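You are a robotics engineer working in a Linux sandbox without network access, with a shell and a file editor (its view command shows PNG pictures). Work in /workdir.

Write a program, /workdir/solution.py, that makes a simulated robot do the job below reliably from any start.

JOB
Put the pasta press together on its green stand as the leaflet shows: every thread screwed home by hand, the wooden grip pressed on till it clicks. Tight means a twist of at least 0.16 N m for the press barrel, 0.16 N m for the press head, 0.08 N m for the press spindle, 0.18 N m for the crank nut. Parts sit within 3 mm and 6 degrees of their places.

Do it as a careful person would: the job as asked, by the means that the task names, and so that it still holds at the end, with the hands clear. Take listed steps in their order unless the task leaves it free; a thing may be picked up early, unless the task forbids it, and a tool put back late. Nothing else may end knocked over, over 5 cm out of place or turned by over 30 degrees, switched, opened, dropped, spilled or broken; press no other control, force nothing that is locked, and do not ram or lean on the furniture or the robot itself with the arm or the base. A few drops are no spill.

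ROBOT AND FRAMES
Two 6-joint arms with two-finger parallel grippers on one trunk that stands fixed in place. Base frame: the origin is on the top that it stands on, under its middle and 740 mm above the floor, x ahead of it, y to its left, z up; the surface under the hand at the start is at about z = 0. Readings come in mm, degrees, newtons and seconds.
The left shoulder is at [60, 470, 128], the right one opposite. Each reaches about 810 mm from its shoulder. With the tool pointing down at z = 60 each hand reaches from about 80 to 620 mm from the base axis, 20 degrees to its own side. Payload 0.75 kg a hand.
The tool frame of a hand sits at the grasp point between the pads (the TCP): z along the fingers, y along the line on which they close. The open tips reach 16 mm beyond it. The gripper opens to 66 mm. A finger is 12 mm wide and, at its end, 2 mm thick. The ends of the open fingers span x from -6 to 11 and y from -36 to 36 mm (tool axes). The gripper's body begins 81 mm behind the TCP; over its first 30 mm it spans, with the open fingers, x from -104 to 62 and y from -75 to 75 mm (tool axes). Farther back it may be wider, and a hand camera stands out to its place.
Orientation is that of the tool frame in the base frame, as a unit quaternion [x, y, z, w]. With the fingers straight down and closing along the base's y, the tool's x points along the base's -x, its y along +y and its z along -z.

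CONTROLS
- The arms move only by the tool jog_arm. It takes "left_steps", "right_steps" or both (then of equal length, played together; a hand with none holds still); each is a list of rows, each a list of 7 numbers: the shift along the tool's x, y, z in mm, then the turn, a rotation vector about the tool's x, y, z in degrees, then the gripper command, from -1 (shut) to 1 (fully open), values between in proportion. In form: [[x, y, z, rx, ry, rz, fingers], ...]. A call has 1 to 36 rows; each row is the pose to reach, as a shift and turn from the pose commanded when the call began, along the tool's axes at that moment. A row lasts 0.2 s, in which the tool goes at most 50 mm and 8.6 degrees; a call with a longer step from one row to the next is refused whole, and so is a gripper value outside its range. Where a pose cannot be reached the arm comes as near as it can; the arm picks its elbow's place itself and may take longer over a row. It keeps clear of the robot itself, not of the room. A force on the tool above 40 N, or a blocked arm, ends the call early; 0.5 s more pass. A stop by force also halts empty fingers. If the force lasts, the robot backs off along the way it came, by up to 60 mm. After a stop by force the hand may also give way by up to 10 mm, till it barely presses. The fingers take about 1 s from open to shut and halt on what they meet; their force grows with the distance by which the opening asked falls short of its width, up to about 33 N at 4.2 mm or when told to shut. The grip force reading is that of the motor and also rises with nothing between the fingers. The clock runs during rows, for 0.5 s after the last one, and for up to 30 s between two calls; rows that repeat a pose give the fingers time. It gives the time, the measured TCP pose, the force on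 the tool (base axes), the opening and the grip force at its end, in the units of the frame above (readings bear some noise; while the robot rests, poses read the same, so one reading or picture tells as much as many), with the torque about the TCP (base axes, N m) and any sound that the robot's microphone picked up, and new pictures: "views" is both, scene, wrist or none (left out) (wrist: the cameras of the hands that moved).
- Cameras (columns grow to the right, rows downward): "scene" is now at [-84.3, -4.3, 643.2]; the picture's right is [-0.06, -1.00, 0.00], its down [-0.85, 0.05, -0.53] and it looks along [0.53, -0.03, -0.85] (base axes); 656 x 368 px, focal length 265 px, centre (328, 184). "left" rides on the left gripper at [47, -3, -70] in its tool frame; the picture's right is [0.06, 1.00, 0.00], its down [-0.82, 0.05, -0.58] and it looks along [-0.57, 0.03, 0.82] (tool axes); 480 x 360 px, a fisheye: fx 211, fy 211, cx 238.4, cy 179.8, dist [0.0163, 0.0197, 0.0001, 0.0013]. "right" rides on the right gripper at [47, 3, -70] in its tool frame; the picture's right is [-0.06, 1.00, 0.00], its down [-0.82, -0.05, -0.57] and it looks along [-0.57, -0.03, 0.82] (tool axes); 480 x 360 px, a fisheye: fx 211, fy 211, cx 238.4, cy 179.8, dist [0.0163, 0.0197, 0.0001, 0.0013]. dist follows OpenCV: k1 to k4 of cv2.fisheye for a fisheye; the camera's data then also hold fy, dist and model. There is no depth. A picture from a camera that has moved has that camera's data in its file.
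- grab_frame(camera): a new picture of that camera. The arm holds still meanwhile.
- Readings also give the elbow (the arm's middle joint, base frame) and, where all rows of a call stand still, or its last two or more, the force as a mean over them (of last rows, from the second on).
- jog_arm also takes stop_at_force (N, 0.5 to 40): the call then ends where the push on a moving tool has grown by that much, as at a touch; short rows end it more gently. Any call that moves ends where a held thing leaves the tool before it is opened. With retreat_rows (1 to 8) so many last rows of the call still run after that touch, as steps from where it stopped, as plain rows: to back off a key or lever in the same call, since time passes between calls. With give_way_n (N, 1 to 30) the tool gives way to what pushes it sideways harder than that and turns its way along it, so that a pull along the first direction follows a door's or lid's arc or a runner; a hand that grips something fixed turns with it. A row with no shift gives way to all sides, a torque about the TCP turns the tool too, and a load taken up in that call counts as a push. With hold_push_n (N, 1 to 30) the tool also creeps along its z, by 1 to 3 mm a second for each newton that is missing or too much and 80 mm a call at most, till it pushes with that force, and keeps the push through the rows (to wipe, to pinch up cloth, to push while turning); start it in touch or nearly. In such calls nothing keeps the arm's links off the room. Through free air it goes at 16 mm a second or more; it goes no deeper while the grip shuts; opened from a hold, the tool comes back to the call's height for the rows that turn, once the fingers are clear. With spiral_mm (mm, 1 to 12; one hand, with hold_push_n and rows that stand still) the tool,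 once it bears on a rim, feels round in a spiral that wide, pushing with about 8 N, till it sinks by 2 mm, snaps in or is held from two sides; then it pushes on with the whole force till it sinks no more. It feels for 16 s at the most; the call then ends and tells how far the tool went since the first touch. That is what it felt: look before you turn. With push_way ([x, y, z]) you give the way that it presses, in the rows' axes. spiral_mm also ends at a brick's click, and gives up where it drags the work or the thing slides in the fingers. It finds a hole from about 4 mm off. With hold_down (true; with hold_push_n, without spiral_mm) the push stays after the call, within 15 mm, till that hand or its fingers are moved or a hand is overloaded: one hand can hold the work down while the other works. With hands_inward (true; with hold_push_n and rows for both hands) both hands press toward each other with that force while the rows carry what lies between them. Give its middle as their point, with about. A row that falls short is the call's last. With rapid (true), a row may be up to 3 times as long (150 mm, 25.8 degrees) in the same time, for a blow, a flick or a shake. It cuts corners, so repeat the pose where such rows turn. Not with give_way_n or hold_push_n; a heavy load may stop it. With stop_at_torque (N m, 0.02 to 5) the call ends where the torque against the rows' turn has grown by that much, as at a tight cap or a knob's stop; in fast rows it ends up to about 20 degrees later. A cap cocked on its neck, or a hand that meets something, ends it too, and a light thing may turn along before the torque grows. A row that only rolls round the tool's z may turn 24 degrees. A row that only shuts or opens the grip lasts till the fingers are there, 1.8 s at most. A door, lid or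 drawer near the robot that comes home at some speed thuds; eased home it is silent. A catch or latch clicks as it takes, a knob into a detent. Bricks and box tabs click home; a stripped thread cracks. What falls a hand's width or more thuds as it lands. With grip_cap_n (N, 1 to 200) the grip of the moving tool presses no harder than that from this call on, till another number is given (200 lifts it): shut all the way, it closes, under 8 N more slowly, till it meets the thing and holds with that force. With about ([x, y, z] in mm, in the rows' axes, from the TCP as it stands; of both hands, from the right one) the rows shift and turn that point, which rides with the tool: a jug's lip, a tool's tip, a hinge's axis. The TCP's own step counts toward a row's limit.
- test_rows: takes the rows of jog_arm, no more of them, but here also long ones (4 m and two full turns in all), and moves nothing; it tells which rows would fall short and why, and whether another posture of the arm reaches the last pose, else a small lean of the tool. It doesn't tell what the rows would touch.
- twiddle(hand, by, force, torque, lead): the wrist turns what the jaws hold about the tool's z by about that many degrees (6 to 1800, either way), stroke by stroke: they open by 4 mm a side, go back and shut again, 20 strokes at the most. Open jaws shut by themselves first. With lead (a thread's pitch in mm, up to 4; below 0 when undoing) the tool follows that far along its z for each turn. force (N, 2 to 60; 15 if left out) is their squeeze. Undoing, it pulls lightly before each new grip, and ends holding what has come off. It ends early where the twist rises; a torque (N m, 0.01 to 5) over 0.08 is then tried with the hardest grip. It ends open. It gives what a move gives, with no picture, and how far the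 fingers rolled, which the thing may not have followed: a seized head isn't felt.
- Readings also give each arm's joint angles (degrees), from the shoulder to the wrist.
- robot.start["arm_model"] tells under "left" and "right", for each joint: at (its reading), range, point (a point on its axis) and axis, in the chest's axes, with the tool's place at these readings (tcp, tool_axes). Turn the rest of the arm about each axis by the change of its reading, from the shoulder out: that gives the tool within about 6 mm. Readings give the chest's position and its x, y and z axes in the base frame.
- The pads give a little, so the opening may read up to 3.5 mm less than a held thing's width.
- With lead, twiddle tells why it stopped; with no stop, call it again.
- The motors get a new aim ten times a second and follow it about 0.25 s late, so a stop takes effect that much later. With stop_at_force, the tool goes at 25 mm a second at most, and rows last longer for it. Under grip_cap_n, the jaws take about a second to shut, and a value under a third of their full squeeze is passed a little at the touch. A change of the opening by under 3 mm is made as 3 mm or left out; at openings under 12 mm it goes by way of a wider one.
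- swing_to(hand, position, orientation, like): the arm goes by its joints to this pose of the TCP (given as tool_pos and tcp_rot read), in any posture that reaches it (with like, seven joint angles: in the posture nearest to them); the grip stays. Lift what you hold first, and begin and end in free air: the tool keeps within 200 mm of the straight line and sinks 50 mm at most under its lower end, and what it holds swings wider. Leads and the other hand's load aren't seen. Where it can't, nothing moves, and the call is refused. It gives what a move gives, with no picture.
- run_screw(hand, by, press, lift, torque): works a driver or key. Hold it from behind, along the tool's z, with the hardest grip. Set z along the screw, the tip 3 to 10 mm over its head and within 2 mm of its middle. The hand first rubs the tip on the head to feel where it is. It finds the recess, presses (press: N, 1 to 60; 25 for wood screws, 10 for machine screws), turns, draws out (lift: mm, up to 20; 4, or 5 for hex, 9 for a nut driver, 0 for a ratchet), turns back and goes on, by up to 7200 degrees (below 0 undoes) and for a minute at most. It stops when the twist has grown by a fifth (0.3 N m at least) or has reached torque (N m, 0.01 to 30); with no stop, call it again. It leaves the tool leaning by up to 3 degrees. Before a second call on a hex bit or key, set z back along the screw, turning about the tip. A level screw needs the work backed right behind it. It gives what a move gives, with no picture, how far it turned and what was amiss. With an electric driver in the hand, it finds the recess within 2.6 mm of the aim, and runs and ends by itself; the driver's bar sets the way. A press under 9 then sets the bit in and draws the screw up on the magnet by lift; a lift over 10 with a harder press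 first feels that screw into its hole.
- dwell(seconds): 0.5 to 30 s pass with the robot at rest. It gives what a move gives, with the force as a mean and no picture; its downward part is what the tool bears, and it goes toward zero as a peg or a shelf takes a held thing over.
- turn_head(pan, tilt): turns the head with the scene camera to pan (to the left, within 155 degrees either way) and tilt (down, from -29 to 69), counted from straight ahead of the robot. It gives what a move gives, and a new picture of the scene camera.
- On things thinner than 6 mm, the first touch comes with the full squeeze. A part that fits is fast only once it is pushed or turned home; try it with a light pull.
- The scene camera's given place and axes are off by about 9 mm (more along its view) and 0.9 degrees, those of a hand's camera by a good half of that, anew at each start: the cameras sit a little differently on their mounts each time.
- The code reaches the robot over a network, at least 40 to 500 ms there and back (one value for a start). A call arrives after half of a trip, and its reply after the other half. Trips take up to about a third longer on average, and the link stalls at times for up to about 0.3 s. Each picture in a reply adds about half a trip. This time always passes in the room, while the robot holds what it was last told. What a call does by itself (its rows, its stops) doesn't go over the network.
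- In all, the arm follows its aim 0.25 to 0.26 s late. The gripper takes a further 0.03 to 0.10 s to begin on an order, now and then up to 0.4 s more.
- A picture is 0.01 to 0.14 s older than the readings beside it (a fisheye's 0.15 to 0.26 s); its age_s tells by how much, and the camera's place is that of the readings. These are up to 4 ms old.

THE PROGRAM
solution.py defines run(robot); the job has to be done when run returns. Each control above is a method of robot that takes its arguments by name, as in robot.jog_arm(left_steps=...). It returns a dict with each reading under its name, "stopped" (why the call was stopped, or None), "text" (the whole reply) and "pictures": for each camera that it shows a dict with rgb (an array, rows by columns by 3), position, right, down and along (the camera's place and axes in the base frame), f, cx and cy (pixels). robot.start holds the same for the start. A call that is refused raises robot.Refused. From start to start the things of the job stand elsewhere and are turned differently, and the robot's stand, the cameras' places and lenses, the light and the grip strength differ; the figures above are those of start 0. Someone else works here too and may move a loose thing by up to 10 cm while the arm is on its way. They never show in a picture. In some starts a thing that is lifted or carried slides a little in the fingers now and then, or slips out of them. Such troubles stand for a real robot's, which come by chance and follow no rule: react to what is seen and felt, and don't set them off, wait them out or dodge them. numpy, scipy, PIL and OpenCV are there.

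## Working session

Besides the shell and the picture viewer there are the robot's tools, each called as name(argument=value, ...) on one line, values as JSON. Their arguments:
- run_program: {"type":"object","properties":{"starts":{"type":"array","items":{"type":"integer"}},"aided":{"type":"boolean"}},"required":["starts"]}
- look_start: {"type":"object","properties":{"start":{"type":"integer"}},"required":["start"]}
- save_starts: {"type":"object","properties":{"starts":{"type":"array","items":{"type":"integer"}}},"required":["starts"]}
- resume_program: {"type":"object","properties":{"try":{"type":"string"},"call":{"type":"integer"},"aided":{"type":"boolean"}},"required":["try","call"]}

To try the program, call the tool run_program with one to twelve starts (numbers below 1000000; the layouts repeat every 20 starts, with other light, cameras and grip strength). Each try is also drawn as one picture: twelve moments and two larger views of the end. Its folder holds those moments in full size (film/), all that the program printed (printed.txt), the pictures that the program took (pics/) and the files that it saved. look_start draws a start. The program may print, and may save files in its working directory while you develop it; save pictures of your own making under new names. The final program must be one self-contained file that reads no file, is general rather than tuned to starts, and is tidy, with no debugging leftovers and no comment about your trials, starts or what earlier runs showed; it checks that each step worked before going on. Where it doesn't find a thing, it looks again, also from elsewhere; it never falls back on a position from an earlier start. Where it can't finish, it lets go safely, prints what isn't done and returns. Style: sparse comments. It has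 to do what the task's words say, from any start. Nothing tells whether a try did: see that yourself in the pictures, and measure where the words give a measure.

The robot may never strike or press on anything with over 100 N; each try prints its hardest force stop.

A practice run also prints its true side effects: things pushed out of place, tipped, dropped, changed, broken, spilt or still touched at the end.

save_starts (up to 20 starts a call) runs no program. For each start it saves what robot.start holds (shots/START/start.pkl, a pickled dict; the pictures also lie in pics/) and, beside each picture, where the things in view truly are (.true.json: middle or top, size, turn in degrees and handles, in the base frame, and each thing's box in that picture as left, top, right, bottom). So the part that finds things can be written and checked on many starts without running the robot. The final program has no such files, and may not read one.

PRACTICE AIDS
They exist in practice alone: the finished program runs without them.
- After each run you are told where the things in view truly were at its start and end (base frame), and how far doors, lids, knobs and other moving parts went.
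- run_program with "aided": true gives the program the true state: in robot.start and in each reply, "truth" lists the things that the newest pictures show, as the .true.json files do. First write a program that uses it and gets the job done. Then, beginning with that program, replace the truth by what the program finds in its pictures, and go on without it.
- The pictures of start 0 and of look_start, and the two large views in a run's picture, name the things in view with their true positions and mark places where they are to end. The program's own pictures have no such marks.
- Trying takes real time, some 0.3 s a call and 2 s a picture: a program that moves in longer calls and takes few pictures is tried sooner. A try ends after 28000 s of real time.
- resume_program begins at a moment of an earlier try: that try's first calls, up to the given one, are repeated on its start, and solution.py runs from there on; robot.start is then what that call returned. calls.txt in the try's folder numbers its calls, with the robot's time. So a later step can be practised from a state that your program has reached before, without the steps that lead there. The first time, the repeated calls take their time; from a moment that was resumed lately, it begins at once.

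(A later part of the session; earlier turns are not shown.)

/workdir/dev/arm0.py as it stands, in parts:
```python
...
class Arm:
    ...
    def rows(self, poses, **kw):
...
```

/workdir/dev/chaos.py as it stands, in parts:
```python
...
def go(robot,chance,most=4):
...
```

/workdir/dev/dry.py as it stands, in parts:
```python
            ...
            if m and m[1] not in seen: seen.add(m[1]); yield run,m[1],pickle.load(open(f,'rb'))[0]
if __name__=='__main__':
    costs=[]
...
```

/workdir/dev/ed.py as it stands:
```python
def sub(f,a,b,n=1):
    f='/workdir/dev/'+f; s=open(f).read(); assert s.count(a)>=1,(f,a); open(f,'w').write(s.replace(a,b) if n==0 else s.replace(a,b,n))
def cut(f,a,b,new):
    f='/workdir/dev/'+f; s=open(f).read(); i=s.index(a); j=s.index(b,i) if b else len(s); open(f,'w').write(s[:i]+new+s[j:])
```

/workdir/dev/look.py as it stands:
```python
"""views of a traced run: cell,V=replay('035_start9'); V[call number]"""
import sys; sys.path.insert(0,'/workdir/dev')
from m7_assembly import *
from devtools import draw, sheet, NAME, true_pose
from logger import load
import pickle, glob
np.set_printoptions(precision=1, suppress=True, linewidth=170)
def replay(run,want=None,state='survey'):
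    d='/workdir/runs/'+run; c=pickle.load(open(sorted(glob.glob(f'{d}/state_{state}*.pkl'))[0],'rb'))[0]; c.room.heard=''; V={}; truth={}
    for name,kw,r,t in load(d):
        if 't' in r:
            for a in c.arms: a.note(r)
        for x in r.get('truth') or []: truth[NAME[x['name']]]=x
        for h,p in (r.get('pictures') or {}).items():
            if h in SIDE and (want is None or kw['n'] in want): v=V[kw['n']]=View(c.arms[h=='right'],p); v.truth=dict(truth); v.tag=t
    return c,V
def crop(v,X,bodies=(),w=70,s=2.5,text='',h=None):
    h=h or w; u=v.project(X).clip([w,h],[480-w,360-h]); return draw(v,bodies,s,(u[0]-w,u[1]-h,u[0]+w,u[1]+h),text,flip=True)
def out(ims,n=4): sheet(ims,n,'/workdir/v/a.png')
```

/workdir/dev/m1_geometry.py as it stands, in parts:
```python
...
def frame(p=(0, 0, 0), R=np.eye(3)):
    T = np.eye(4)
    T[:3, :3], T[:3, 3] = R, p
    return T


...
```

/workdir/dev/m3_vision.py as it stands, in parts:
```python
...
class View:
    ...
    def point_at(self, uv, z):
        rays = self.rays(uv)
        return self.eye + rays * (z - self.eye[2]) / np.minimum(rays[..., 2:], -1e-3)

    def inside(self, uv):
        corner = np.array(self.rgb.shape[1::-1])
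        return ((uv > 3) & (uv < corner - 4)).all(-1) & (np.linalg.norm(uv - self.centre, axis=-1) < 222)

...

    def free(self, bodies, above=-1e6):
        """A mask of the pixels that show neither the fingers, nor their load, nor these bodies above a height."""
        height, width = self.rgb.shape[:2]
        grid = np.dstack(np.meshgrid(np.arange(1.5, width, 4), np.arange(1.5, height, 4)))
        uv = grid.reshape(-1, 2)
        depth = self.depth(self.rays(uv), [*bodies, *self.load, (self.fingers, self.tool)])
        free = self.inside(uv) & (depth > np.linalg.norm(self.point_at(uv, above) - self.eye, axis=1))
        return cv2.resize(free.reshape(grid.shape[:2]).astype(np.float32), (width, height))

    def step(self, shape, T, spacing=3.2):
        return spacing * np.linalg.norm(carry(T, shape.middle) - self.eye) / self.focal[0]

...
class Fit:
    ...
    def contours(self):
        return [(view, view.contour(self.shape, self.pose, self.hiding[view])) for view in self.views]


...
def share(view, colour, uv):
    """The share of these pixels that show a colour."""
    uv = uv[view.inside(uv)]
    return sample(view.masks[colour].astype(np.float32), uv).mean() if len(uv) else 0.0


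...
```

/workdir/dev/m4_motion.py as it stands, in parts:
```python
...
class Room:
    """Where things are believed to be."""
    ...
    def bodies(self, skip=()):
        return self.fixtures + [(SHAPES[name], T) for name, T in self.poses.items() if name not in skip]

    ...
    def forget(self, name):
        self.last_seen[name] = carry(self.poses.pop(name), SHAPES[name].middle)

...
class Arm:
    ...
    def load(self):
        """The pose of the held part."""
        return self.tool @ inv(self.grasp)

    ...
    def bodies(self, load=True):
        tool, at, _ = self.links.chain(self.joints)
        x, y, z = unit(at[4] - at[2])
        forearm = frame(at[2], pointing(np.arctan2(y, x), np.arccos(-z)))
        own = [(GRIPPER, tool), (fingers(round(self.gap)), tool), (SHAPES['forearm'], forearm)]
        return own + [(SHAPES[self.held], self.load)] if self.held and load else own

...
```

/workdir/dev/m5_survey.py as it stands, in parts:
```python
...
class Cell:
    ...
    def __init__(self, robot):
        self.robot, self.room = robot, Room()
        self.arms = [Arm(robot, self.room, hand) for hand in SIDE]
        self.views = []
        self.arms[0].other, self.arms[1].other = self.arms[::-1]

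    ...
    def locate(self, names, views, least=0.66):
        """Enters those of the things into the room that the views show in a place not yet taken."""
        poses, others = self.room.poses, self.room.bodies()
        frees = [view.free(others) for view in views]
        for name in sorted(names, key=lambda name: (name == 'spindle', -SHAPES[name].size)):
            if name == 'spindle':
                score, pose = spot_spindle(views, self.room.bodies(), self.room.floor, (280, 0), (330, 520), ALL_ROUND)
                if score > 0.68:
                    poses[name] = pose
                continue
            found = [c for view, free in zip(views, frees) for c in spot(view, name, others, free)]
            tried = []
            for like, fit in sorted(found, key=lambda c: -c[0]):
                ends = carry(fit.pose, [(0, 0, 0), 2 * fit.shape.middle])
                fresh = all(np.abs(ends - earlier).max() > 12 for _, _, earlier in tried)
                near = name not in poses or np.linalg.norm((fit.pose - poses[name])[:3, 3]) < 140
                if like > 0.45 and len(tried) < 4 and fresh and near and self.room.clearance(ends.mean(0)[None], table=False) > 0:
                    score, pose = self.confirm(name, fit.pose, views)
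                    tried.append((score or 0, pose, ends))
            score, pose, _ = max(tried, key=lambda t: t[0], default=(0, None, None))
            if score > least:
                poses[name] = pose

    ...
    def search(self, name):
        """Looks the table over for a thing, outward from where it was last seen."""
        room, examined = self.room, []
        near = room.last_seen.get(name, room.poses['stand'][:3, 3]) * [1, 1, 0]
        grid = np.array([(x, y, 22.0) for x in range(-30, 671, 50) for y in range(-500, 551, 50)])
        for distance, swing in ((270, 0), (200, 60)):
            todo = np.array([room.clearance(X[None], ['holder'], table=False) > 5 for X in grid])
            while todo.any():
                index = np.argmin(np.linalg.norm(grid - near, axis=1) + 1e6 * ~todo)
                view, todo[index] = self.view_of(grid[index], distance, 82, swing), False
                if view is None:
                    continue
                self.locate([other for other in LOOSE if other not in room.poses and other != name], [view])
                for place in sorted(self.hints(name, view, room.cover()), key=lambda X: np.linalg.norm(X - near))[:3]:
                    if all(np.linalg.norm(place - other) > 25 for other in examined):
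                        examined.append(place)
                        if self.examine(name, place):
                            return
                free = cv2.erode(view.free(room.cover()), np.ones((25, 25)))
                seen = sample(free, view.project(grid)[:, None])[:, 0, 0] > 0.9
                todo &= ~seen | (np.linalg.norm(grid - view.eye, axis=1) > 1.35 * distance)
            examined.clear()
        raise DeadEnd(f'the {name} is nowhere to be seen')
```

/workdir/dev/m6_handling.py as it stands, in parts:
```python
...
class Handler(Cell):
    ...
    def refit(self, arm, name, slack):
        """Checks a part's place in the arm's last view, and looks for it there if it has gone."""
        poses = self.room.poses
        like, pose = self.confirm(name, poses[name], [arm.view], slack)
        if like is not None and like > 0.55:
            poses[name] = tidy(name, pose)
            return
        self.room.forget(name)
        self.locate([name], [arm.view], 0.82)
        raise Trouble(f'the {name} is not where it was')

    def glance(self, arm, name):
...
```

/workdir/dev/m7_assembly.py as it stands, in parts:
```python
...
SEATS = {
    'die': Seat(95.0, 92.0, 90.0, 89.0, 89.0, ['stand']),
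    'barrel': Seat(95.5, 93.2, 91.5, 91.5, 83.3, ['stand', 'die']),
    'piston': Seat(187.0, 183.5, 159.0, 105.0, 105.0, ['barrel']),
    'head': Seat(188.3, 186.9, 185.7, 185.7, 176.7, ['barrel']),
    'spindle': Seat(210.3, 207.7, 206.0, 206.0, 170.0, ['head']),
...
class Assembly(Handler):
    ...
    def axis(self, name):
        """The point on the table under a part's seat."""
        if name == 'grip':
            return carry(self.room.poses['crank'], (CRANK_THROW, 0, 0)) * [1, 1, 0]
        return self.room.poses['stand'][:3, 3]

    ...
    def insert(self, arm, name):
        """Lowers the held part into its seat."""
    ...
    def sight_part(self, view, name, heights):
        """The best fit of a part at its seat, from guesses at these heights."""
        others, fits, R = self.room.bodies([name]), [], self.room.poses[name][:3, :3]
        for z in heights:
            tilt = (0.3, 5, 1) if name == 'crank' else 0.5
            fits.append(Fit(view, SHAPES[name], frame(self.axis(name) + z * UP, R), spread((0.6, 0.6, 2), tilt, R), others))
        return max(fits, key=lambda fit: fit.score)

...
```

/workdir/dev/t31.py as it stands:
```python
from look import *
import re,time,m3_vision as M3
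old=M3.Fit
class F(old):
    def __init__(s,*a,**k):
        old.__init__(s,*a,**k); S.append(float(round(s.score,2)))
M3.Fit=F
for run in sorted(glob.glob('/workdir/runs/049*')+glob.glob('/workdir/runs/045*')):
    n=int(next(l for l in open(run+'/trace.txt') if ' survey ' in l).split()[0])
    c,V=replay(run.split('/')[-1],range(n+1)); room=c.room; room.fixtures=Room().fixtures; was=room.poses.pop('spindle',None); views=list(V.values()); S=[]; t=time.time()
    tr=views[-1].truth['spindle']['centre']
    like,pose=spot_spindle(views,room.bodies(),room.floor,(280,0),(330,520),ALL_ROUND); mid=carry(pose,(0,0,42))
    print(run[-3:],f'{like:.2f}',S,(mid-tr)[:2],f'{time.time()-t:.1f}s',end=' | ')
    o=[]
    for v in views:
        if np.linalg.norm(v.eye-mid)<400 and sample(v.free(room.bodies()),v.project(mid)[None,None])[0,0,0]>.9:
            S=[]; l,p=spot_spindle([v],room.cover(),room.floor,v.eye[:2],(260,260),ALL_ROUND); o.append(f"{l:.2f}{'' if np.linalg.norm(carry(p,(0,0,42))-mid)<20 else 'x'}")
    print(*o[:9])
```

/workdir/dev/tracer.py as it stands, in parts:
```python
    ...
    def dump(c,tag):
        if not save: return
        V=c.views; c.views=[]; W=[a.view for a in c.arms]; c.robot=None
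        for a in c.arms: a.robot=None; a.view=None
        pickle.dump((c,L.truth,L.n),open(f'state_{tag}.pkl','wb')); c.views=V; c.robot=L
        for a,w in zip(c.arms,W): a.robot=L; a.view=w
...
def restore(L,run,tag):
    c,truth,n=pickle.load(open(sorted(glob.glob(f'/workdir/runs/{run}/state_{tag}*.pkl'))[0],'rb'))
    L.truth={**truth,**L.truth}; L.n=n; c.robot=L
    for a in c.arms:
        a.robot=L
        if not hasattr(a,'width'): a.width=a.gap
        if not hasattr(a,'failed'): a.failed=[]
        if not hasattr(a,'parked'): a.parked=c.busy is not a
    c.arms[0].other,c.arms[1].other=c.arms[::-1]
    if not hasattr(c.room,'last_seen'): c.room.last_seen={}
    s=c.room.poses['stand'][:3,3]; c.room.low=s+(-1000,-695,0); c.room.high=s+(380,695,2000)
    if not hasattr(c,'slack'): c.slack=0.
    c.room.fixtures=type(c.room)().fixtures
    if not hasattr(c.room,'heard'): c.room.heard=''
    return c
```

```bash
cd /workdir/dev; python3 - <<'EOF'
from ed import *
sub('m3_vision.py','''    def free(self, bodies, above=-1e6):
        """A mask of the pixels that show neither the fingers, nor their load, nor these bodies above a height."""
        height, width = self.rgb.shape[:2]
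        grid = np.dstack(np.meshgrid(np.arange(1.5, width, 4), np.arange(1.5, height, 4)))
        uv = grid.reshape(-1, 2)
        depth = self.depth(self.rays(uv), [*bodies, *self.load, (self.fingers, self.tool)])
        free = self.inside(uv) & (depth > np.linalg.norm(self.point_at(uv, above) - self.eye, axis=1))
''','''    def free(self, bodies, above=-1e6):
        """A mask of the pixels that show neither the fingers, nor their load, nor these bodies.
        The robot's own bodies count only above the given height."""
        height, width = self.rgb.shape[:2]
        grid = np.dstack(np.meshgrid(np.arange(1.5, width, 4), np.arange(1.5, height, 4)))
        uv = grid.reshape(-1, 2)
        rays, level = self.rays(uv), np.linalg.norm(self.point_at(uv, above) - self.eye, axis=1)
        free = self.inside(uv)
        for shape, T in [*bodies, *self.load, (self.fingers, self.tool)]:
            free &= self.depth(rays, [(shape, T)]) >= (level if shape.margin else np.inf)
''')
sub('m5_survey.py','''                if score > 0.68:
''','''                if score > least:
''')
sub('m5_survey.py','''        self.views = []
''','''        self.views, self.misled = [], []
''')
sub('m5_survey.py','''        """Looks the table over for a thing, outward from where it was last seen."""
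        room, examined = self.room, []
''','''        """Looks the table over for a thing, outward from where it was last seen. What has misled twice comes last."""
        room = self.room
        examined = [X for X in self.misled if sum(np.linalg.norm(X - other) < 30 for other in self.misled) > 1]
''')
sub('m6_handling.py','''        self.room.forget(name)
        self.locate([name], [arm.view], 0.82)
''','''        self.room.forget(name)
        self.misled.append(self.room.last_seen[name] * [1, 1, 0])
        self.locate([name], [arm.view], 0.82)
''')
sub('tracer.py',"    if not hasattr(c,'slack')","    if not hasattr(c,'misled'): c.misled=[]\n    if not hasattr(c,'slack')")
EOF
python3 t31.py 2>&1 | tail -20
```

```text
109 0.85 [0.8] [2. 0.] 1.9s | 0.68 0.81 0.75 0.60 0.72 0.62 0.76 0.61 0.58
113 0.88 [0.65] [12. -3.] 1.9s | 0.77 0.80 0.77 0.59x 0.87 0.78 0.74 0.59 0.75
114 0.87 [0.82] [-2. -2.] 1.8s | 0.87 0.73 0.56 0.58x 0.65 0.81 0.75x 0.76 0.70
115 0.86 [0.72] [3. 2.] 1.8s | 0.82 0.80 0.68 0.50x 0.82 0.82 0.80 0.85
116 0.87 [0.65] [1. 1.] 1.7s | 0.78 0.83 0.84 0.86 0.42x 0.32x 0.29x
117 0.84 [0.66] [ 9. -5.] 1.7s | 0.85
118 0.85 [0.68] [-3.  1.] 1.9s | 0.83 0.78 0.49x
119 0.86 [0.57] [-4. -4.] 1.9s | 0.78 0.77 0.77 0.76 0.83 0.71 0.76 0.73 0.74
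122 0.90 [0.65] [5. 0.] 1.8s | 0.88 0.88 0.87 0.70 0.49x 0.79 0.84
123 0.87 [0.71] [ 3. -3.] 1.7s | 0.72 0.83 0.76 0.75 0.83 0.78 0.45x 0.78 0.45x
124 0.88 [0.66] [-2.  1.] 1.8s | 0.71 0.64x 0.63x 0.41x 0.56x 0.73 0.60 0.74 0.79
125 0.80 [0.8] [ 4. -5.] 1.7s | 
126 0.90 [0.6] [ 4. -3.] 1.7s | 0.75 0.83 0.81 0.49 0.51x 0.75
127 0.85 [0.59] [ 2. -4.] 1.7s | 0.80 0.75 0.77 0.74 0.77 0.66 0.72 0.63 0.42x
128 0.83 [0.66] [ 4. -4.] 1.6s | 0.78
129 0.82 [0.68] [2. 0.] 1.5s | 0.79 0.79 0.70 0.49 0.60x 0.50 0.74 0.61x 0.62
130 0.91 [0.6] [ 2. -6.] 1.7s | 0.84 0.77 0.79 0.74 0.78 0.80 0.38x 0.78 0.86
131 0.89 [0.72] [-2. -1.] 1.7s | 0.87 0.86 0.85 0.64x 0.70 0.46x 0.79
132 0.88 [0.73] [ 2. -4.] 1.6s | 0.84 0.87 0.73 0.52x 0.80 0.84 0.83 0.80
133 0.87 [0.68] [14. -3.] 1.8s | 0.82 0.79 0.82 0.56x 0.87 0.81 0.84 0.71x 0.75
```

resume_program(try="050_start144", call=280, aided=true)

```text
start 144: the program ran to its end; ended at 1404 s after 228 calls; force stops 0; side effects: none; picture: runs/053_start144/film.png
truly, at the start (base frame, mm): spaghetti die middle [281.0, -65.0, 8.0], turned 70.0 degrees; blue piston middle [148.0, 136.0, 31.0], turned -120.0 degrees; press crank middle [346.0, -197.0, 17.0], turned -12.0 degrees; press barrel middle [315.0, 345.0, 27.0], turned 86.0 degrees; press head middle [117.0, 55.0, 17.0], turned 171.0 degrees; press spindle middle [196.0, 215.0, 13.0], turned -17.0 degrees; crank nut middle [418.0, 196.0, 7.0], turned 63.0 degrees; wooden crank grip middle [376.0, -99.0, 12.0], turned 51.0 degrees; spindle holder middle [370.0, -20.0, 16.0], turned -90.0 degrees; pasta press leaflet middle [578.0, 143.0, 133.0], turned -89.0 degrees
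truly, at the end (base frame, mm): press crank middle [408.0, -254.0, 17.0], turned -6.0 degrees; press barrel middle [300.0, 130.0, 136.0], turned -105.0 degrees; press head middle [300.0, 130.0, 194.0], turned -133.0 degrees; press spindle middle [300.0, 130.0, 212.0], turned -9.0 degrees; crank nut middle [405.0, 283.0, 7.0], turned 61.0 degrees; wooden crank grip middle [432.0, -80.0, 11.0], turned -35.0 degrees; pasta press leaflet middle [578.0, 143.0, 133.0], turned -89.0 degrees
[282 inspect: the spindle is not on the press] [291 found spindle t90] [spindle hung] [spindle hung] [435 nudged nut] [442 found nut t1] [448 nudged grip] [455 found grip t84] [460 nudged crank] [467 found crank t3] [474 nudged nut] [481 found nut t1] [487 nudged grip] [494 found grip t84] [499 nudged crank] [506 found crank t3]
```

```bash
cd /workdir; grep -v "  seat\|  side\|settle\|in hand\|stroke " runs/053_start144/trace.txt | cut -c1-190 | head -90; grep -n "hardest" runs/053_start144/*.txt | tail -2
```

```text
280 740s MOUNT spindle
281 742s   sight spindle 0.41 n100 [  0.2   0.4 210.5] tilt 0.0 true [58.0, -4.0, 12.0] y151 t90
282 746s   sight spindle 0.34 n57 [  0.1   0.1 170.3] tilt 0.1 true [58.0, -4.0, 12.0] y151 t90
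282 746s TROUBLE in inspect : the spindle is not on the press
285 758s   examine spindle [299.3 130.9 207.3] False true [58.0, -4.0, 12.0] y151 t90
291 784s   examine spindle [60.4 -1.4  0. ] (array([59.5, -3.6, 12.5]), np.float64(90.0)) true [58.0, -4.0, 12.0] y151 t90
291 784s found spindle [ 38.4 -40.2  12.5] true [58.0, -4.0, 12.0] y151 t90
291 784s pick spindle left [ 38.4 -40.2  12.5] tilt 90.0 q [ 74.6  22.9 106.7  44.5  47.1 -71.6]
293 798s   confirm spindle 0.74 [-3.8 -0.7  0. ]
294 800s   confirm spindle 0.7 [-0.7 -3.9  0. ]
296 803s   text left hand out of reach, approached as far as the arm can: row 4 (row 4: the arm would meet the robot's body; short by 5.0 mm and 0.0 degrees)
297 804s   text left hand out of reach, approached as far as the arm can: row 1 (row 1: the arm would meet the robot's body; short by 9.0 mm and 0.0 degrees)
298 805s   text left hand out of reach, approached as far as the arm can: row 1 (row 1: the arm would meet the robot's body; short by 10.0 mm and 0.0 degrees)
299 806s   text left hand out of reach, approached as far as the arm can: row 1 (row 1: the arm would meet the robot's body; short by 9.0 mm and 0.0 degrees)
300 808s   text left hand out of reach, approached as far as the arm can: row 1 (row 1: the arm would meet the robot's body; short by 10.0 mm and 0.0 degrees)
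301 809s   text left hand out of reach, approached as far as the arm can: row 1 (row 1: the arm would meet the robot's body; short by 5.0 mm and 1.0 degrees)
302 810s   text left hand out of reach, approached as far as the arm can: row 1 (row 1: the arm would meet the robot's body; short by 5.0 mm and 1.0 degrees)
303 811s   text left hand out of reach, approached as far as the arm can: row 1 (row 1: the arm would meet the robot's body; short by 5.0 mm and 1.0 degrees)
305 815s picked spindle left lean 60 steep 33 open 28.5 gap 11.3 force 33.1 pad [-11.2  -2.8  71.6] lean now 48
310 830s put down [195.1  33.   65.3]
310 830s pick spindle right [287.2 -21.2  12.5] tilt 90.0 q [ 82.   47.4  63.4 -32.3  84.8 -60.5]
312 843s   confirm spindle 0.8 [2.7 4.2 0. ]
313 846s   confirm spindle 0.72 [ 0.7 -0.9  0. ]
320 857s picked spindle right lean 55 steep 35 open 42.2 gap 24.2 force 33.2 pad [ 2.8  0.1 48.6] lean now 55
332 879s   lowered 4 [-2.6  0.8  1. ]
334 882s  sunk False head 69 aim z 204.5
339 894s  sunk False head 69 aim z 196.3
353 912s   lowered 8 [-0.5 -0.1  1.7]
355 914s  sunk True head 69 aim z 201.4
355 914s inserted spindle [ -1.4  -0.9 206.2] q [68.6 26.2 61.3  0.3 39.8 -0.7]
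357 918s   sight spindle 0.87 n110 [ -1.    0.3 205.3] tilt 0.1 true [300.0, 130.0, 248.0] y171 t0
357 918s strokes spindle left [  20.     5.4 -114.6]
430 1125s   sight spindle 0.81 n80 [ -0.2   0.2 169.6] tilt 0.3 true [300.0, 130.0, 212.0] y-9 t0
430 1125s DONE spindle true [300.0, 130.0, 212.0] y-9 t0
435 1160s nudged nut [409.  248.4   6.7]
442 1179s   examine nut [416.2 241.9   0. ] (array([416.2, 241.3,   6.1]), np.float64(1.3)) true [417.0, 240.0, 7.0] y62 t0
442 1179s found nut [416.1 241.2  -0.9] true [417.0, 240.0, 7.0] y62 t0
448 1202s nudged grip [ 415.6 -130.8   11.3]
455 1224s   examine grip [ 412.2 -130.2    0. ] (array([ 413.4, -129. ,   11. ]), np.float64(83.9)) true [413.0, -131.0, 11.0] y-26 t84
455 1224s found grip [ 428.1 -107.7    8.3] true [413.0, -131.0, 11.0] y-26 t84
460 1239s nudged crank [ 392.4 -214.5    6.4]
467 1261s   examine crank [ 381.9 -211.9    0. ] (array([ 387.2, -211.5,    7.3]), np.float64(2.8)) true [389.0, -213.0, 17.0] y-14 t0
467 1261s found crank [ 354.3 -203.2    0.7] true [389.0, -213.0, 17.0] y-14 t0
474 1295s nudged nut [407.1 292.4   6.1]
481 1316s   examine nut [404.1 285.2   0. ] (array([404. , 284.5,   6.6]), np.float64(1.2)) true [405.0, 283.0, 7.0] y61 t0
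481 1316s found nut [404.1 284.6  -0.4] true [405.0, 283.0, 7.0] y61 t0
487 1338s nudged grip [422.4 -77.7  11. ]
494 1360s   examine grip [429.8 -77.5   0. ] (array([432. , -77.8,  11.6]), np.float64(84.1)) true [432.0, -80.0, 11.0] y-35 t84
494 1360s found grip [449.9 -59.1   8.9] true [432.0, -80.0, 11.0] y-35 t84
499 1375s nudged crank [ 413.3 -256.3    6.7]
506 1396s   examine crank [ 400.8 -252.     0. ] (array([ 406.4, -252.3,    7.3]), np.float64(2.7)) true [408.0, -254.0, 17.0] y-6 t0
506 1396s found crank [ 372.9 -248.6    0.2] true [408.0, -254.0, 17.0] y-6 t0
```

```bash
cd /workdir; mkdir -p dev/old/e && cp dev/m?_*.py dev/old/e/; cat > solution.py <<'EOF'
import sys; sys.path.insert(0, '/workdir/dev')
import chaos
def run(robot):
    chaos.go(robot,{'*':0.25,'spindle':0.6,'crank':0.4})
EOF
```

```text
(no output)
```

run_program(starts=[146,147,148,149,150,151], aided=true)

```text
start 146: the program ran to its end; ended at 1758 s after 639 calls; force stops 0; side effects: none; picture: runs/054_start146/film.png
truly, at the start (base frame, mm): spaghetti die middle [424.0, 350.0, 8.0], turned -139.0 degrees; blue piston middle [120.0, 139.0, 31.0], turned -180.0 degrees; press crank middle [196.0, 36.0, 17.0], turned 108.0 degrees; press barrel middle [492.0, 89.0, 27.0], turned -7.0 degrees; press head middle [402.0, 254.0, 17.0], turned -120.0 degrees; press spindle middle [294.0, -187.0, 13.0], turned -151.0 degrees; crank nut middle [409.0, -195.0, 7.0], turned 39.0 degrees; wooden crank grip middle [518.0, -302.0, 12.0], turned -32.0 degrees; spindle holder middle [420.0, -120.0, 16.0], turned -90.0 degrees; pasta press leaflet middle [659.0, 30.0, 133.0], turned -90.0 degrees
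truly, at the end (base frame, mm): press crank middle [368.0, -4.0, 245.0], turned -62.0 degrees; press barrel middle [350.0, 30.0, 136.0], turned 89.0 degrees; press head middle [350.0, 30.0, 194.0], turned -91.0 degrees; press spindle middle [350.0, 30.0, 213.0], turned 28.0 degrees; crank nut middle [409.0, -195.0, 7.0], turned 39.0 degrees; wooden crank grip middle [518.0, -302.0, 12.0], turned -32.0 degrees; spindle holder middle [420.0, -120.0, 16.0], turned -90.0 degrees
<barrel z200> [72 play: the barrel slipped out of the fingers] [81 found barrel t95] <barrel z82> [94 play: the barrel slipped out of the fingers] [103 found barrel t94] <head z150> [226 play: the head slipped out of the fingers] [233 found head t0] <head z206> [242 play: the head slipped out of the fingers] [249 found head t0] [336 play: the spindle slipped out of the fingers] [343 found spindle t90] [493 inspect: the crank is not on the press] Stopped: the crank is nowhere to be seen. Not done: crank, nut, grip.

start 147: the program ran to its end; ended at 2333 s after 866 calls; force stops 0; side effects: press head was dropped, not set down; press piston was dropped, not set down; picture: runs/054_start147/film.png
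truly, at the start (base frame, mm): spaghetti die middle [93.0, 8.0, 8.0], turned 107.0 degrees; blue piston middle [245.0, -40.0, 31.0], turned -175.0 degrees; press crank middle [480.0, -325.0, 17.0], turned -164.0 degrees; press barrel middle [477.0, 68.0, 27.0], turned -79.0 degrees; press head middle [283.0, 317.0, 17.0], turned -108.0 degrees; press spindle middle [450.0, -38.0, 13.0], turned -149.0 degrees; crank nut middle [256.0, -117.0, 7.0], turned -113.0 degrees; wooden crank grip middle [264.0, -191.0, 12.0], turned -135.0 degrees; spindle holder middle [420.0, -170.0, 16.0], turned -90.0 degrees; pasta press leaflet middle [650.0, 47.0, 133.0], turned -91.0 degrees
truly, at the end (base frame, mm): press crank middle [373.0, 8.0, 246.0], turned 50.0 degrees; press barrel middle [350.0, -20.0, 136.0], turned -90.0 degrees; press head middle [350.0, -20.0, 194.0], turned 111.0 degrees; press spindle middle [350.0, -20.0, 212.0], turned 51.0 degrees; crank nut middle [350.0, -20.0, 248.0], turned -123.0 degrees; wooden crank grip middle [399.0, 38.0, 267.0], turned -110.0 degrees; spindle holder middle [420.0, -170.0, 16.0], turned -90.0 degrees
<barrel z102> [59 play: the barrel slipped out of the fingers] [66 found barrel t94] <piston z249> [151 play: the piston slipped out of the fingers] [160 found piston t90] [169 play: the piston slipped out of the fingers] [177 found piston t89] <piston z260> [185 play: the piston slipped out of the fingers] [192 found piston t1] [piston hung] [221 refit: the head is not where it was] [228 found head t0] [256 inspect: the head is not on the press] [261 inspect: the head is not on the press] [270 found head t132] <head z68> [283 play: the head slipped out of the fingers] [290 found head t179] [303 refit: the head is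 not where it was] [310 found head t132] [317 play: the head has slid far in the fingers] [318 play: the head slipped out of the fingers] [326 found head t132] [340 refit: the head is not where it was] [347 found head t90] [442 pick: something is in the way of the spindle] [457 play: the spindle slipped out of the fingers] [482 found spindle t90] [615 play: the crank slipped out of the fingers] [627 found crank t3] [crank hung] [nut hung] [nut hung] [nut hung] [grip hung] The pasta press is put together.

start 148: the program ran to its end; ended at 1665 s after 709 calls; force stops 0; side effects: none; picture: runs/054_start148/film.png
truly, at the start (base frame, mm): spaghetti die middle [351.0, 193.0, 8.0], turned 178.0 degrees; blue piston middle [193.0, 78.0, 31.0], turned 158.0 degrees; press crank middle [218.0, -142.0, 17.0], turned -39.0 degrees; press barrel middle [412.0, 309.0, 27.0], turned 179.0 degrees; press head middle [122.0, -60.0, 17.0], turned -4.0 degrees; press spindle middle [140.0, -248.0, 13.0], turned 133.0 degrees; crank nut middle [263.0, -252.0, 7.0], turned -75.0 degrees; wooden crank grip middle [436.0, -107.0, 12.0], turned 168.0 degrees; spindle holder middle [370.0, -170.0, 16.0], turned -90.0 degrees; pasta press leaflet middle [603.0, -41.0, 133.0], turned -93.0 degrees
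truly, at the end (base frame, mm): press crank middle [310.0, 15.0, 246.0], turned 73.0 degrees; press barrel middle [300.0, -20.0, 136.0], turned -88.0 degrees; press head middle [300.0, -20.0, 194.0], turned 32.0 degrees; press spindle middle [300.0, -20.0, 212.0], turned -16.0 degrees; crank nut middle [300.0, -20.0, 248.0], turned -26.0 degrees; wooden crank grip middle [322.0, 53.0, 267.0], turned -134.0 degrees; spindle holder middle [370.0, -170.0, 16.0], turned -90.0 degrees
[140 refit: the piston is not where it was] [piston hung] [186 in_hand: the head cannot be made out in the fingers] <head z226> [192 play: the head slipped out of the fingers] [200 found head t178] <head z128> [215 play: the head slipped out of the fingers] [222 found head t133] [head hung] <spindle z226> [328 play: the spindle slipped out of the fingers] [335 found spindle t90] [crank hung] [nut hung] [657 play: the grip slipped out of the fingers] [667 found grip t83] The pasta press is put together.

start 149: the program ran to its end; ended at 1545 s after 625 calls; force stops 0; side effects: none; picture: runs/054_start149/film.png
truly, at the start (base frame, mm): spaghetti die middle [413.0, 121.0, 8.0], turned -66.0 degrees; blue piston middle [327.0, 252.0, 31.0], turned 19.0 degrees; press crank middle [224.0, -106.0, 17.0], turned -31.0 degrees; press barrel middle [398.0, 354.0, 27.0], turned -122.0 degrees; press head middle [180.0, 298.0, 17.0], turned -81.0 degrees; press spindle middle [146.0, 122.0, 13.0], turned -136.0 degrees; crank nut middle [288.0, -214.0, 7.0], turned 107.0 degrees; wooden crank grip middle [185.0, 32.0, 12.0], turned 124.0 degrees; spindle holder middle [370.0, -70.0, 16.0], turned -90.0 degrees; pasta press leaflet middle [582.0, 53.0, 133.0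], turned -87.0 degrees
truly, at the end (base frame, mm): spaghetti die middle [465.0, 91.0, 8.0], turned -30.0 degrees; press crank middle [316.0, 47.0, 246.0], turned -64.0 degrees; press barrel middle [300.0, 80.0, 136.0], turned -176.0 degrees; press head middle [300.0, 80.0, 194.0], turned 146.0 degrees; press spindle middle [300.0, 80.0, 212.0], turned -153.0 degrees; crank nut middle [300.0, 80.0, 248.0], turned -134.0 degrees; wooden crank grip middle [334.0, 12.0, 267.0], turned -108.0 degrees; spindle holder middle [347.0, -76.0, 16.0], turned -99.0 degrees
[31 play: the die slipped out of the fingers] [38 found die t1] <die z142> [47 play: the die slipped out of the fingers] <barrel z142> [60 play: the barrel slipped out of the fingers] [67 found barrel t94] <barrel z205> [76 play: the barrel slipped out of the fingers] [84 found barrel t94] [barrel hung] [175 refit: the piston is not where it was] [182 found piston t0] [189 play: the piston slipped out of the fingers] [196 found piston t89] [piston hung] [227 refit: the head is not where it was] <spindle z223> [311 play: the spindle slipped out of the fingers] [319 found spindle t90] [nut hung] [grip hung] The pasta press is put together.

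start 150: the program ran to its end; ended at 1797 s after 697 calls; force stops 0; side effects: none; picture: runs/054_start150/film.png
truly, at the start (base frame, mm): spaghetti die middle [257.0, 251.0, 8.0], turned -59.0 degrees; blue piston middle [228.0, 103.0, 31.0], turned -38.0 degrees; press crank middle [131.0, -120.0, 17.0], turned 97.0 degrees; press barrel middle [104.0, 220.0, 27.0], turned -160.0 degrees; press head middle [436.0, 272.0, 17.0], turned -60.0 degrees; press spindle middle [474.0, 21.0, 13.0], turned 84.0 degrees; crank nut middle [451.0, 149.0, 7.0], turned 123.0 degrees; wooden crank grip middle [391.0, -183.0, 12.0], turned 117.0 degrees; spindle holder middle [420.0, -70.0, 16.0], turned -90.0 degrees; pasta press leaflet middle [645.0, 74.0, 133.0], turned -89.0 degrees
truly, at the end (base frame, mm): press crank middle [383.0, 65.0, 246.0], turned -25.0 degrees; press barrel middle [350.0, 80.0, 136.0], turned -103.0 degrees; press head middle [350.0, 80.0, 194.0], turned -82.0 degrees; press spindle middle [350.0, 80.0, 212.0], turned 65.0 degrees; crank nut middle [350.0, 80.0, 248.0], turned -171.0 degrees; wooden crank grip middle [419.0, 48.0, 267.0], turned -107.0 degrees
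[piston hung] [239 refit: the spindle is not where it was] [248 found spindle t90] <spindle z155> [275 play: the spindle slipped out of the fingers] [283 found spindle t90] <spindle z224> [294 play: the spindle slipped out of the fingers] [302 found spindle t90] <crank z78> [441 play: the crank slipped out of the fingers] [452 found crank t1] [crank hung] [617 screw: the fingers missed the nut] [grip hung] The pasta press is put together.

start 151: the program ran to its end; ended at 1514 s after 655 calls; force stops 0; side effects: none; picture: runs/054_start151/film.png
truly, at the start (base frame, mm): spaghetti die middle [182.0, 326.0, 8.0], turned -134.0 degrees; blue piston middle [350.0, 166.0, 31.0], turned 125.0 degrees; press crank middle [141.0, 75.0, 17.0], turned -60.0 degrees; press barrel middle [186.0, 214.0, 27.0], turned 90.0 degrees; press head middle [422.0, 27.0, 17.0], turned -37.0 degrees; press spindle middle [358.0, 269.0, 13.0], turned -131.0 degrees; crank nut middle [231.0, -122.0, 7.0], turned 42.0 degrees; wooden crank grip middle [351.0, -223.0, 12.0], turned 141.0 degrees; spindle holder middle [370.0, -120.0, 16.0], turned -90.0 degrees; pasta press leaflet middle [586.0, 62.0, 133.0], turned -93.0 degrees
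truly, at the end (base frame, mm): press crank middle [318.0, -2.0, 246.0], turned -60.0 degrees; press barrel middle [300.0, 30.0, 136.0], turned -123.0 degrees; press head middle [300.0, 30.0, 194.0], turned 8.0 degrees; press spindle middle [300.0, 30.0, 212.0], turned -58.0 degrees; crank nut middle [300.0, 30.0, 248.0], turned 160.0 degrees; wooden crank grip middle [338.0, -36.0, 267.0], turned -123.0 degrees; spindle holder middle [370.0, -120.0, 16.0], turned -90.0 degrees
<spindle z134> [269 play: the spindle slipped out of the fingers] [276 found spindle t90] <nut z271> [424 play: the nut slipped out of the fingers] [433 found nut t1] [559 refit: the grip is not where it was] [567 found grip t85] <grip z255> [575 play: the grip slipped out of the fingers] [587 found grip t84] <grip z230> [601 play: the grip slipped out of the fingers] [611 found grip t83] [grip hung] The pasta press is put together.
```

```bash
cd /workdir; echo 149; awk '$1>=24 && $1<=62' runs/054_start149/trace.txt | cut -c1-200 | head -60; echo 146; awk '$1>=455 && $1<=520' runs/054_start146/trace.txt | cut -c1-200 | head -80
```

```text
149
24 83s survey {'leaflet': [495.0, 45.0], 'stand': [303.0, 80.0], 'barrel': [430.0, 399.0], 'crank': [194.0, -89.0], 'piston': [331.0, 252.0], 'holder': [372.0, -71.0], 'head': [183.0, 298.0], 'grip': 
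24 83s MOUNT die
24 83s pick die left [416.4 120.6  -0.3] tilt 0.0 q [  39.1   38.7   72.4   14.5   74.9 -115.4]
25 102s   confirm die 0.91 [-0.2  0.1 -0.5]
26 104s   confirm die 0.98 [ 0.2 -0.1  0.1]
30 111s   in hand die 0.96 n175 s0.6 pad [ 0.1 -0.2 13.6] lean 15 foot [123.6  46.8  50.2] tilt 0.7 F [ 1.2 -0.7 -4.1] true [423.0, 126.0, 59.0] y-66 t0
30 111s picked die left lean 15 steep 15 open 58.6 gap 40.7 force 33.2 pad [ 0.1 -0.2 13.6] lean now 15
31 114s TROUBLE in play : the die slipped out of the fingers
34 122s MOUNT die
38 136s   examine die [438.6 137.7   0. ] (array([437.5, 136.5,   6.7]), np.float64(1.1)) true [435.0, 136.0, 8.0] y-56 t0
38 136s found die [437.4 136.6  -1.3] true [435.0, 136.0, 8.0] y-56 t0
38 136s pick die left [437.4 136.6  -1.3] tilt 0.0 q [ 46.1  29.7  88.7 -13.7  51.8  53.7]
39 142s   confirm die 0.98 [-0.6 -0.2  0.5]
40 144s   confirm die 0.96 [-0.3  0.   0.4]
45 152s   in hand die 0.96 n174 s0.4 pad [-1.   0.  13.3] lean 14 foot [121.8  58.   52.1] tilt 0.5 F [ 0.8 -0.8 -4.5] true [423.0, 137.0, 61.0] y-57 t0
45 152s picked die left lean 15 steep 15 open 58.6 gap 40.6 force 33.0 pad [-1.   0.  13.3] lean now 14
46 156s   text heard: thud
46 156s DROP die [320.9  80.  142.3]
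47 157s TROUBLE in play : the die slipped out of the fingers
50 165s MOUNT die
51 168s   sight die 0.45 n69 [-0.  -0.  91.6] tilt 0.1 true [465.0, 91.0, 8.0] y-30 t0
52 172s   sight die 0.71 n67 [ 0.1  0.2 91.7] tilt 0.3 true [465.0, 91.0, 8.0] y-30 t0
52 172s DONE die true [465.0, 91.0, 8.0] y-30 t0
52 172s MOUNT barrel
52 172s pick barrel left [430.4 398.9  30.1] tilt 94.0 q [ 20.5  11.3 115.7  -4.9  52.3  81.5]
53 179s   confirm barrel 0.95 [-2.4 -0.9 -0.2]
54 181s   confirm barrel 0.91 [-0.4 -0.4  0.6]
58 188s   in hand barrel 0.86 n313 s0.5 pad [ 7.8 -0.1 51.1] lean 91 foot [120.7 315.3  84.1] tilt 94.9 F [ 0.9 -0.1 -7.5] true [394.0, 351.0, 80.0] y-115 t94
58 188s picked barrel left lean 90 steep 4 open 62 gap 42.3 force 33.2 pad [ 7.8 -0.1 51.1] lean now 91
59 195s DROP barrel [215.2 254.4 141.8]
60 197s TROUBLE in play : the barrel slipped out of the fingers
146
455 1084s   confirm crank 0.97 [-0.   0.3  0.2]
459 1091s   in hand crank 0.98 n175 s0.5 pad [25.2  0.   9.2] lean 0 foot [-140.5  -22.5   50.9] tilt 0.6 F [ 0.3 -0.8 -4.2] true [198.0, 40.0, 68.0] y110 t0
459 1091s picked crank left lean 0 steep 0 open 35.5 gap 17.5 force 32.9 pad [25.2  0.   9.2] lean now 0
460 1095s   in hand crank 0.98 n176 s1.8 pad [25.4  0.  10.8] lean 4 foot [-171.   -41.9   49. ] tilt 4.1 F [-1.4  5.8 -1.8] true [212.0, 6.0, 63.0] y30 t5
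464 1102s put down [198.9  -6.8  68. ]
464 1102s pick crank left [178.2 -18.9   0. ] tilt 0.0 q [ 83.4  42.5  68.9 -23.2  80.  119.8]
465 1108s   confirm crank 0.96 [ 0.8 -0.  -0.8]
466 1111s   confirm crank 0.93 [-0.1 -0.2 -0.5]
472 1119s   in hand crank 0.94 n211 s0.7 pad [24.8 -0.1  9.2] lean 25 foot [-193.9  -53.7   44.7] tilt 1.1 F [ 0.5 -0.5 -4.7] true [190.0, -6.0, 63.0] y30 t1
472 1119s picked crank left lean 25 steep 25 open 35.5 gap 17.5 force 33.0 pad [24.8 -0.1  9.2] lean now 25
474 1134s   in hand crank 0.94 n210 s1.2 pad [24.5 -0.1  9.9] lean 28 foot [  1.8   3.4 264.1] tilt 3.1 F [ 0.2 -0.1  0.3] true [367.0, -2.0, 278.0] y-67 t4
474 1134s   seat [-0.7  1.1 -0.4]
475 1134s   seat [-1.7 -0.2 -1.1]
475 1134s   side 0.82 n99 s1.0 foot [  2.2   2.6 263.7] tilt 2.0 pad [25.1  0.   9.8] lean 27
477 1136s   in hand crank 0.94 n210 s0.7 pad [24.4 -0.1  9.8] lean 28 foot [ -0.9   0.8 253.1] tilt 1.5 F [ 5.6 -7.7  2.3] true [364.0, -4.0, 270.0] y-66 t2
477 1136s   seat [-1.   1.2 -0.7]
478 1136s   seat [-1.7 -0.2 -1.1]
478 1136s   side 0.88 n104 s1.5 foot [ -0.2   0.1 254.9] tilt 0.3 pad [25.2  0.   7.5] lean 27
486 1144s   lowered 8 [1.  0.9 0.6]
487 1146s   in hand crank 0.91 n205 s1.7 pad [24.5 -0.1  9.8] lean 28 foot [ -0.5   0.7 234.9] tilt 0.8 F [ 4.3 -7.5  3. ] true [365.0, -4.0, 252.0] y-66 t1
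487 1146s   seat [-0.8  1.4 -0.9]
488 1146s   seat [-1.6 -0.1 -1.1]
488 1146s   side 0.77 n116 s0.9 foot [  0.1   0.  236.7] tilt 1.0 pad [25.3 -0.2  8.1] lean 28
488 1146s  sunk True head -67 aim z 233.6
488 1146s inserted crank [ -0.7   1.4 236.7] q [ 55.9  21.5  59.8   4.6  71.7 -11.3]
490 1149s   sight crank 0.57 n173 [  0.3  -0.4 232.5] tilt 0.5 true [368.0, -4.0, 245.0] y-62 t11
492 1159s   sight crank 0.65 n112 [ -0.   -0.3 234.2] tilt 3.7 true [368.0, -4.0, 245.0] y-62 t11
493 1162s   sight crank 0.46 n113 [  0.    0.1 232.7] tilt 3.2 true [368.0, -4.0, 245.0] y-62 t11
493 1162s TROUBLE in inspect : the crank is not on the press
496 1169s MOUNT crank
500 1179s square 16.9 true [350.0, 30.0, 213.0] y28 t0
503 1186s   examine crank [353.7  26.3 237.3] False true [368.0, -4.0, 245.0] y-62 t11
```

```bash
cd /workdir/dev; cat > t40.py <<'EOF'
# positives: views of the inspections; negatives: the same views judged for the next part
from look import *
import re,sys
from multiprocessing import Pool
order=list(SEATS)
def one(run):
    run=run.split('/')[-1]; rows=[]
    L=[l for l in open(f'/workdir/runs/{run}/trace.txt') if '  sight ' in l]
    want={int(l.split()[0]):l for l in L}
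    n0=int(next(l for l in open(f'/workdir/runs/{run}/trace.txt') if ' survey ' in l).split()[0])
    c,V=replay(run,set(want)|set(range(n0+1))); poses=c.room.poses; c.room.fixtures=Room().fixtures; base=dict(poses); ax=poses['stand'][:3,3]
    def judge(v,name,built,yaw=0):
        poses.clear(); poses.update({k:base[k] for k in ('stand','leaflet','holder') if k in base})
        for b in built: poses[b]=frame(ax+SEATS[b].home*UP,rz(yaw) if b=='crank' else np.eye(3))
        s=SEATS[name]; poses[name]=frame(c.axis(name)+s.rests*UP,rz(yaw))
        f=c.sight_part(v,name,(s.rests,s.rim,s.home))
        (_,(_,_,uv,nm,outer)),=f.contours()
        if outer.sum()<4: return f.score,f.count,0,0
        col=LOOSE[name][0]
        return f.score,f.count,share(v,col,(uv-2.5*nm)[outer]),share(v,col,(uv+3*nm)[outer])
    for n,l in want.items():
        if n not in V: continue
        name=l.split()[3]; v=V[n]; i=order.index(name); t=v.truth.get(name)
        if t is None: continue
        yaw=v.truth['crank']['yaw']*DEG if i>=5 else 0
        there=t['centre'][2]>90
        rows.append((name,there,run,n,*judge(v,name,order[:i],yaw)))
        if there and i<7 and order[i+1] not in('piston','crank'): rows.append((order[i+1],False,run,n,*judge(v,order[i+1],order[:i+1],yaw)))
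    for n in range(n0+1):
        if n in V and np.linalg.norm(V[n].eye-ax-90*UP)<230: rows.append(('die',False,run,n,*judge(V[n],'die',[])))
    return rows
if __name__=='__main__':
    R=sum(Pool(4).map(one,sorted(glob.glob('/workdir/runs/049*')+glob.glob('/workdir/runs/050*')+glob.glob('/workdir/runs/054*'))),[])
    pickle.dump(R,open('/tmp/r40.pkl','wb'))
    np.set_printoptions(precision=2)
    for name in order:
        for there in (True,False):
            A=np.array([r[4:] for r in R if r[0]==name and r[1]==there])
            if len(A): print(name,there,len(A),'score',np.percentile(A[:,0],[0,10,50,90,100]),'in',np.percentile(A[:,2],[0,10,50,90,100]),'out',np.percentile(A[:,3],[0,50,100]))
EOF
nproc; time python3 t40.py
```

```text
2
die True 23 score [0.9  0.92 0.96 0.99 1.  ] in [0.85 0.92 0.98 1.   1.  ] out [0. 0. 0.]
die False 293 score [0.   0.34 0.58 0.83 1.  ] in [0.   0.   0.   0.03 0.21] out [0.   0.   0.25]
barrel True 48 score [0.79 0.89 0.92 0.96 0.97] in [0.52 0.64 0.77 0.84 0.94] out [0.   0.01 0.06]
barrel False 23 score [0.2  0.24 0.3  0.34 0.39] in [0.   0.   0.02 0.14 0.25] out [0.   0.   0.15]
head True 49 score [0.66 0.79 0.85 0.9  0.91] in [0.57 0.72 0.83 0.97 0.99] out [0.11 0.16 0.24]
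head False 5 score [0.22 0.22 0.27 0.3  0.3 ] in [0.2  0.2  0.23 0.28 0.29] out [0.17 0.19 0.2 ]
spindle True 44 score [0.74 0.8  0.84 0.92 0.95] in [0.23 0.38 0.47 0.59 0.64] out [0.04 0.16 0.4 ]
spindle False 51 score [0.22 0.28 0.34 0.46 0.6 ] in [0.01 0.02 0.17 0.25 0.3 ] out [0.02 0.17 0.32]
crank True 49 score [0.67 0.88 0.95 0.98 0.99] in [0.63 0.69 0.78 0.82 0.97] out [0.   0.   0.16]
nut True 42 score [0.82 0.86 0.89 0.94 0.96] in [0.24 0.92 1.   1.   1.  ] out [0.   0.   0.11]
nut False 49 score [0.19 0.25 0.32 0.42 0.55] in [0.   0.   0.   0.02 0.03] out [0.   0.   0.13]
grip True 42 score [0.83 0.86 0.94 0.98 0.99] in [0.68 0.76 0.83 0.94 0.99] out [0.   0.1  0.31]
grip False 42 score [0.   0.   0.33 0.49 0.72] in [0.   0.   0.   0.11 0.22] out [0.   0.   0.26]
real	0m28.016s
user	0m47.484s
sys	0m3.517s
```

```bash
cd /workdir/dev; python3 - <<'EOF'
import pickle,numpy as np
np.set_printoptions(precision=2,suppress=True)
R=pickle.load(open('/tmp/r40.pkl','rb'))
for name in ('die','barrel','head','spindle','crank','nut','grip'):
    for there in (True,False):
        S=[r for r in R if r[0]==name and r[1]==there]
        if not S: continue
        A=np.array([r[4:] for r in S]); like=A[:,0]*np.clip(.4+A[:,2]-A[:,3],0,1); k=like.argmin() if there else like.argmax()
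        print(name,there,np.percentile(like,[0,5,50,95,100]),S[k][2:4],A[k])
EOF
```

```text
die True [0.9  0.92 0.96 0.99 1.  ] ('049_start133', 49) [  0.9  102.     0.94   0.  ]
die False [0.   0.12 0.23 0.36 0.43] ('050_start142', 18) [ 0.84 56.    0.13  0.02]
barrel True [0.79 0.86 0.92 0.96 0.97] ('054_start148', 89) [  0.79 225.     0.7    0.  ]
barrel False [0.08 0.1  0.12 0.17 0.2 ] ('049_start127', 50) [  0.39 250.     0.25   0.14]
head True [0.58 0.73 0.85 0.91 0.91] ('054_start148', 263) [  0.66 206.     0.71   0.23]
head False [0.11 0.11 0.12 0.13 0.13] ('054_start147', 253) [  0.29 235.     0.2    0.17]
spindle True [0.39 0.43 0.59 0.78 0.83] ('054_start146', 449) [ 0.8  71.    0.39  0.31]
spindle False [0.08 0.09 0.14 0.21 0.25] ('050_start144', 264) [  0.53 132.     0.26   0.19]
crank True [0.67 0.84 0.95 0.98 0.99] ('054_start146', 492) [  0.67 107.     0.67   0.  ]
nut True [0.5  0.85 0.89 0.94 0.96] ('049_start124', 522) [ 0.9  75.    0.24  0.08]
nut False [0.08 0.09 0.12 0.19 0.22] ('054_start151', 404) [ 0.55 49.    0.    0.  ]
grip True [0.82 0.83 0.94 0.98 0.99] ('049_start131', 551) [ 0.83 93.    0.76  0.17]
grip False [0.   0.   0.13 0.24 0.29] ('050_start141', 462) [ 0.72 44.    0.    0.  ]
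```

```bash
cd /workdir/dev; grep "square" ../runs/049*/trace.txt ../runs/050*/trace.txt ../runs/054*/trace.txt | sed 's/.*start//; s/\/trace.txt:/ /' | awk '{y=$(NF-1); sub("y","",y); d=($5-y)%90; if(d>45)d-=90; if(d<-45)d+=90; printf "%s:%s %.1f | ", $1,$2,d}'; echo; cat > t41.py <<'EOF'
from look import *
ns=(487,488,490,492,493,501,502,503)
c,V=replay('054_start146',ns,'crank_4')
ax=c.axis('crank'); ims=[]
for n in ns:
    if n in V: ims.append(crop(V[n],ax+(15,-30,240),[],110,1.6,str(n)))
out(ims,4)
EOF
python3 t41.py
```

```text
122:361 1.4 | 123:363 -2.1 | 124:338 -0.8 | 124:359 2.5 | 125:359 -2.5 | 126:373 -1.6 | 127:383 -0.6 | 128:395 -0.9 | 129:392 -2.2 | 129:400 -3.5 | 130:352 -2.6 | 131:356 2.2 | 132:357 -1.4 | 140:462 -2.1 | 141:379 1.0 | 142:439 0.3 | 143:460 -2.0 | 145:440 -3.8 | 145:457 -2.7 | 145:477 -3.1 | 146:453 -4.0 | 146:500 -11.1 | 147:593 -1.3 | 147:622 -1.7 | 148:454 -2.1 | 149:418 0.7 | 150:431 0.1 | 150:448 -0.9 | 151:378 3.1 | 
```

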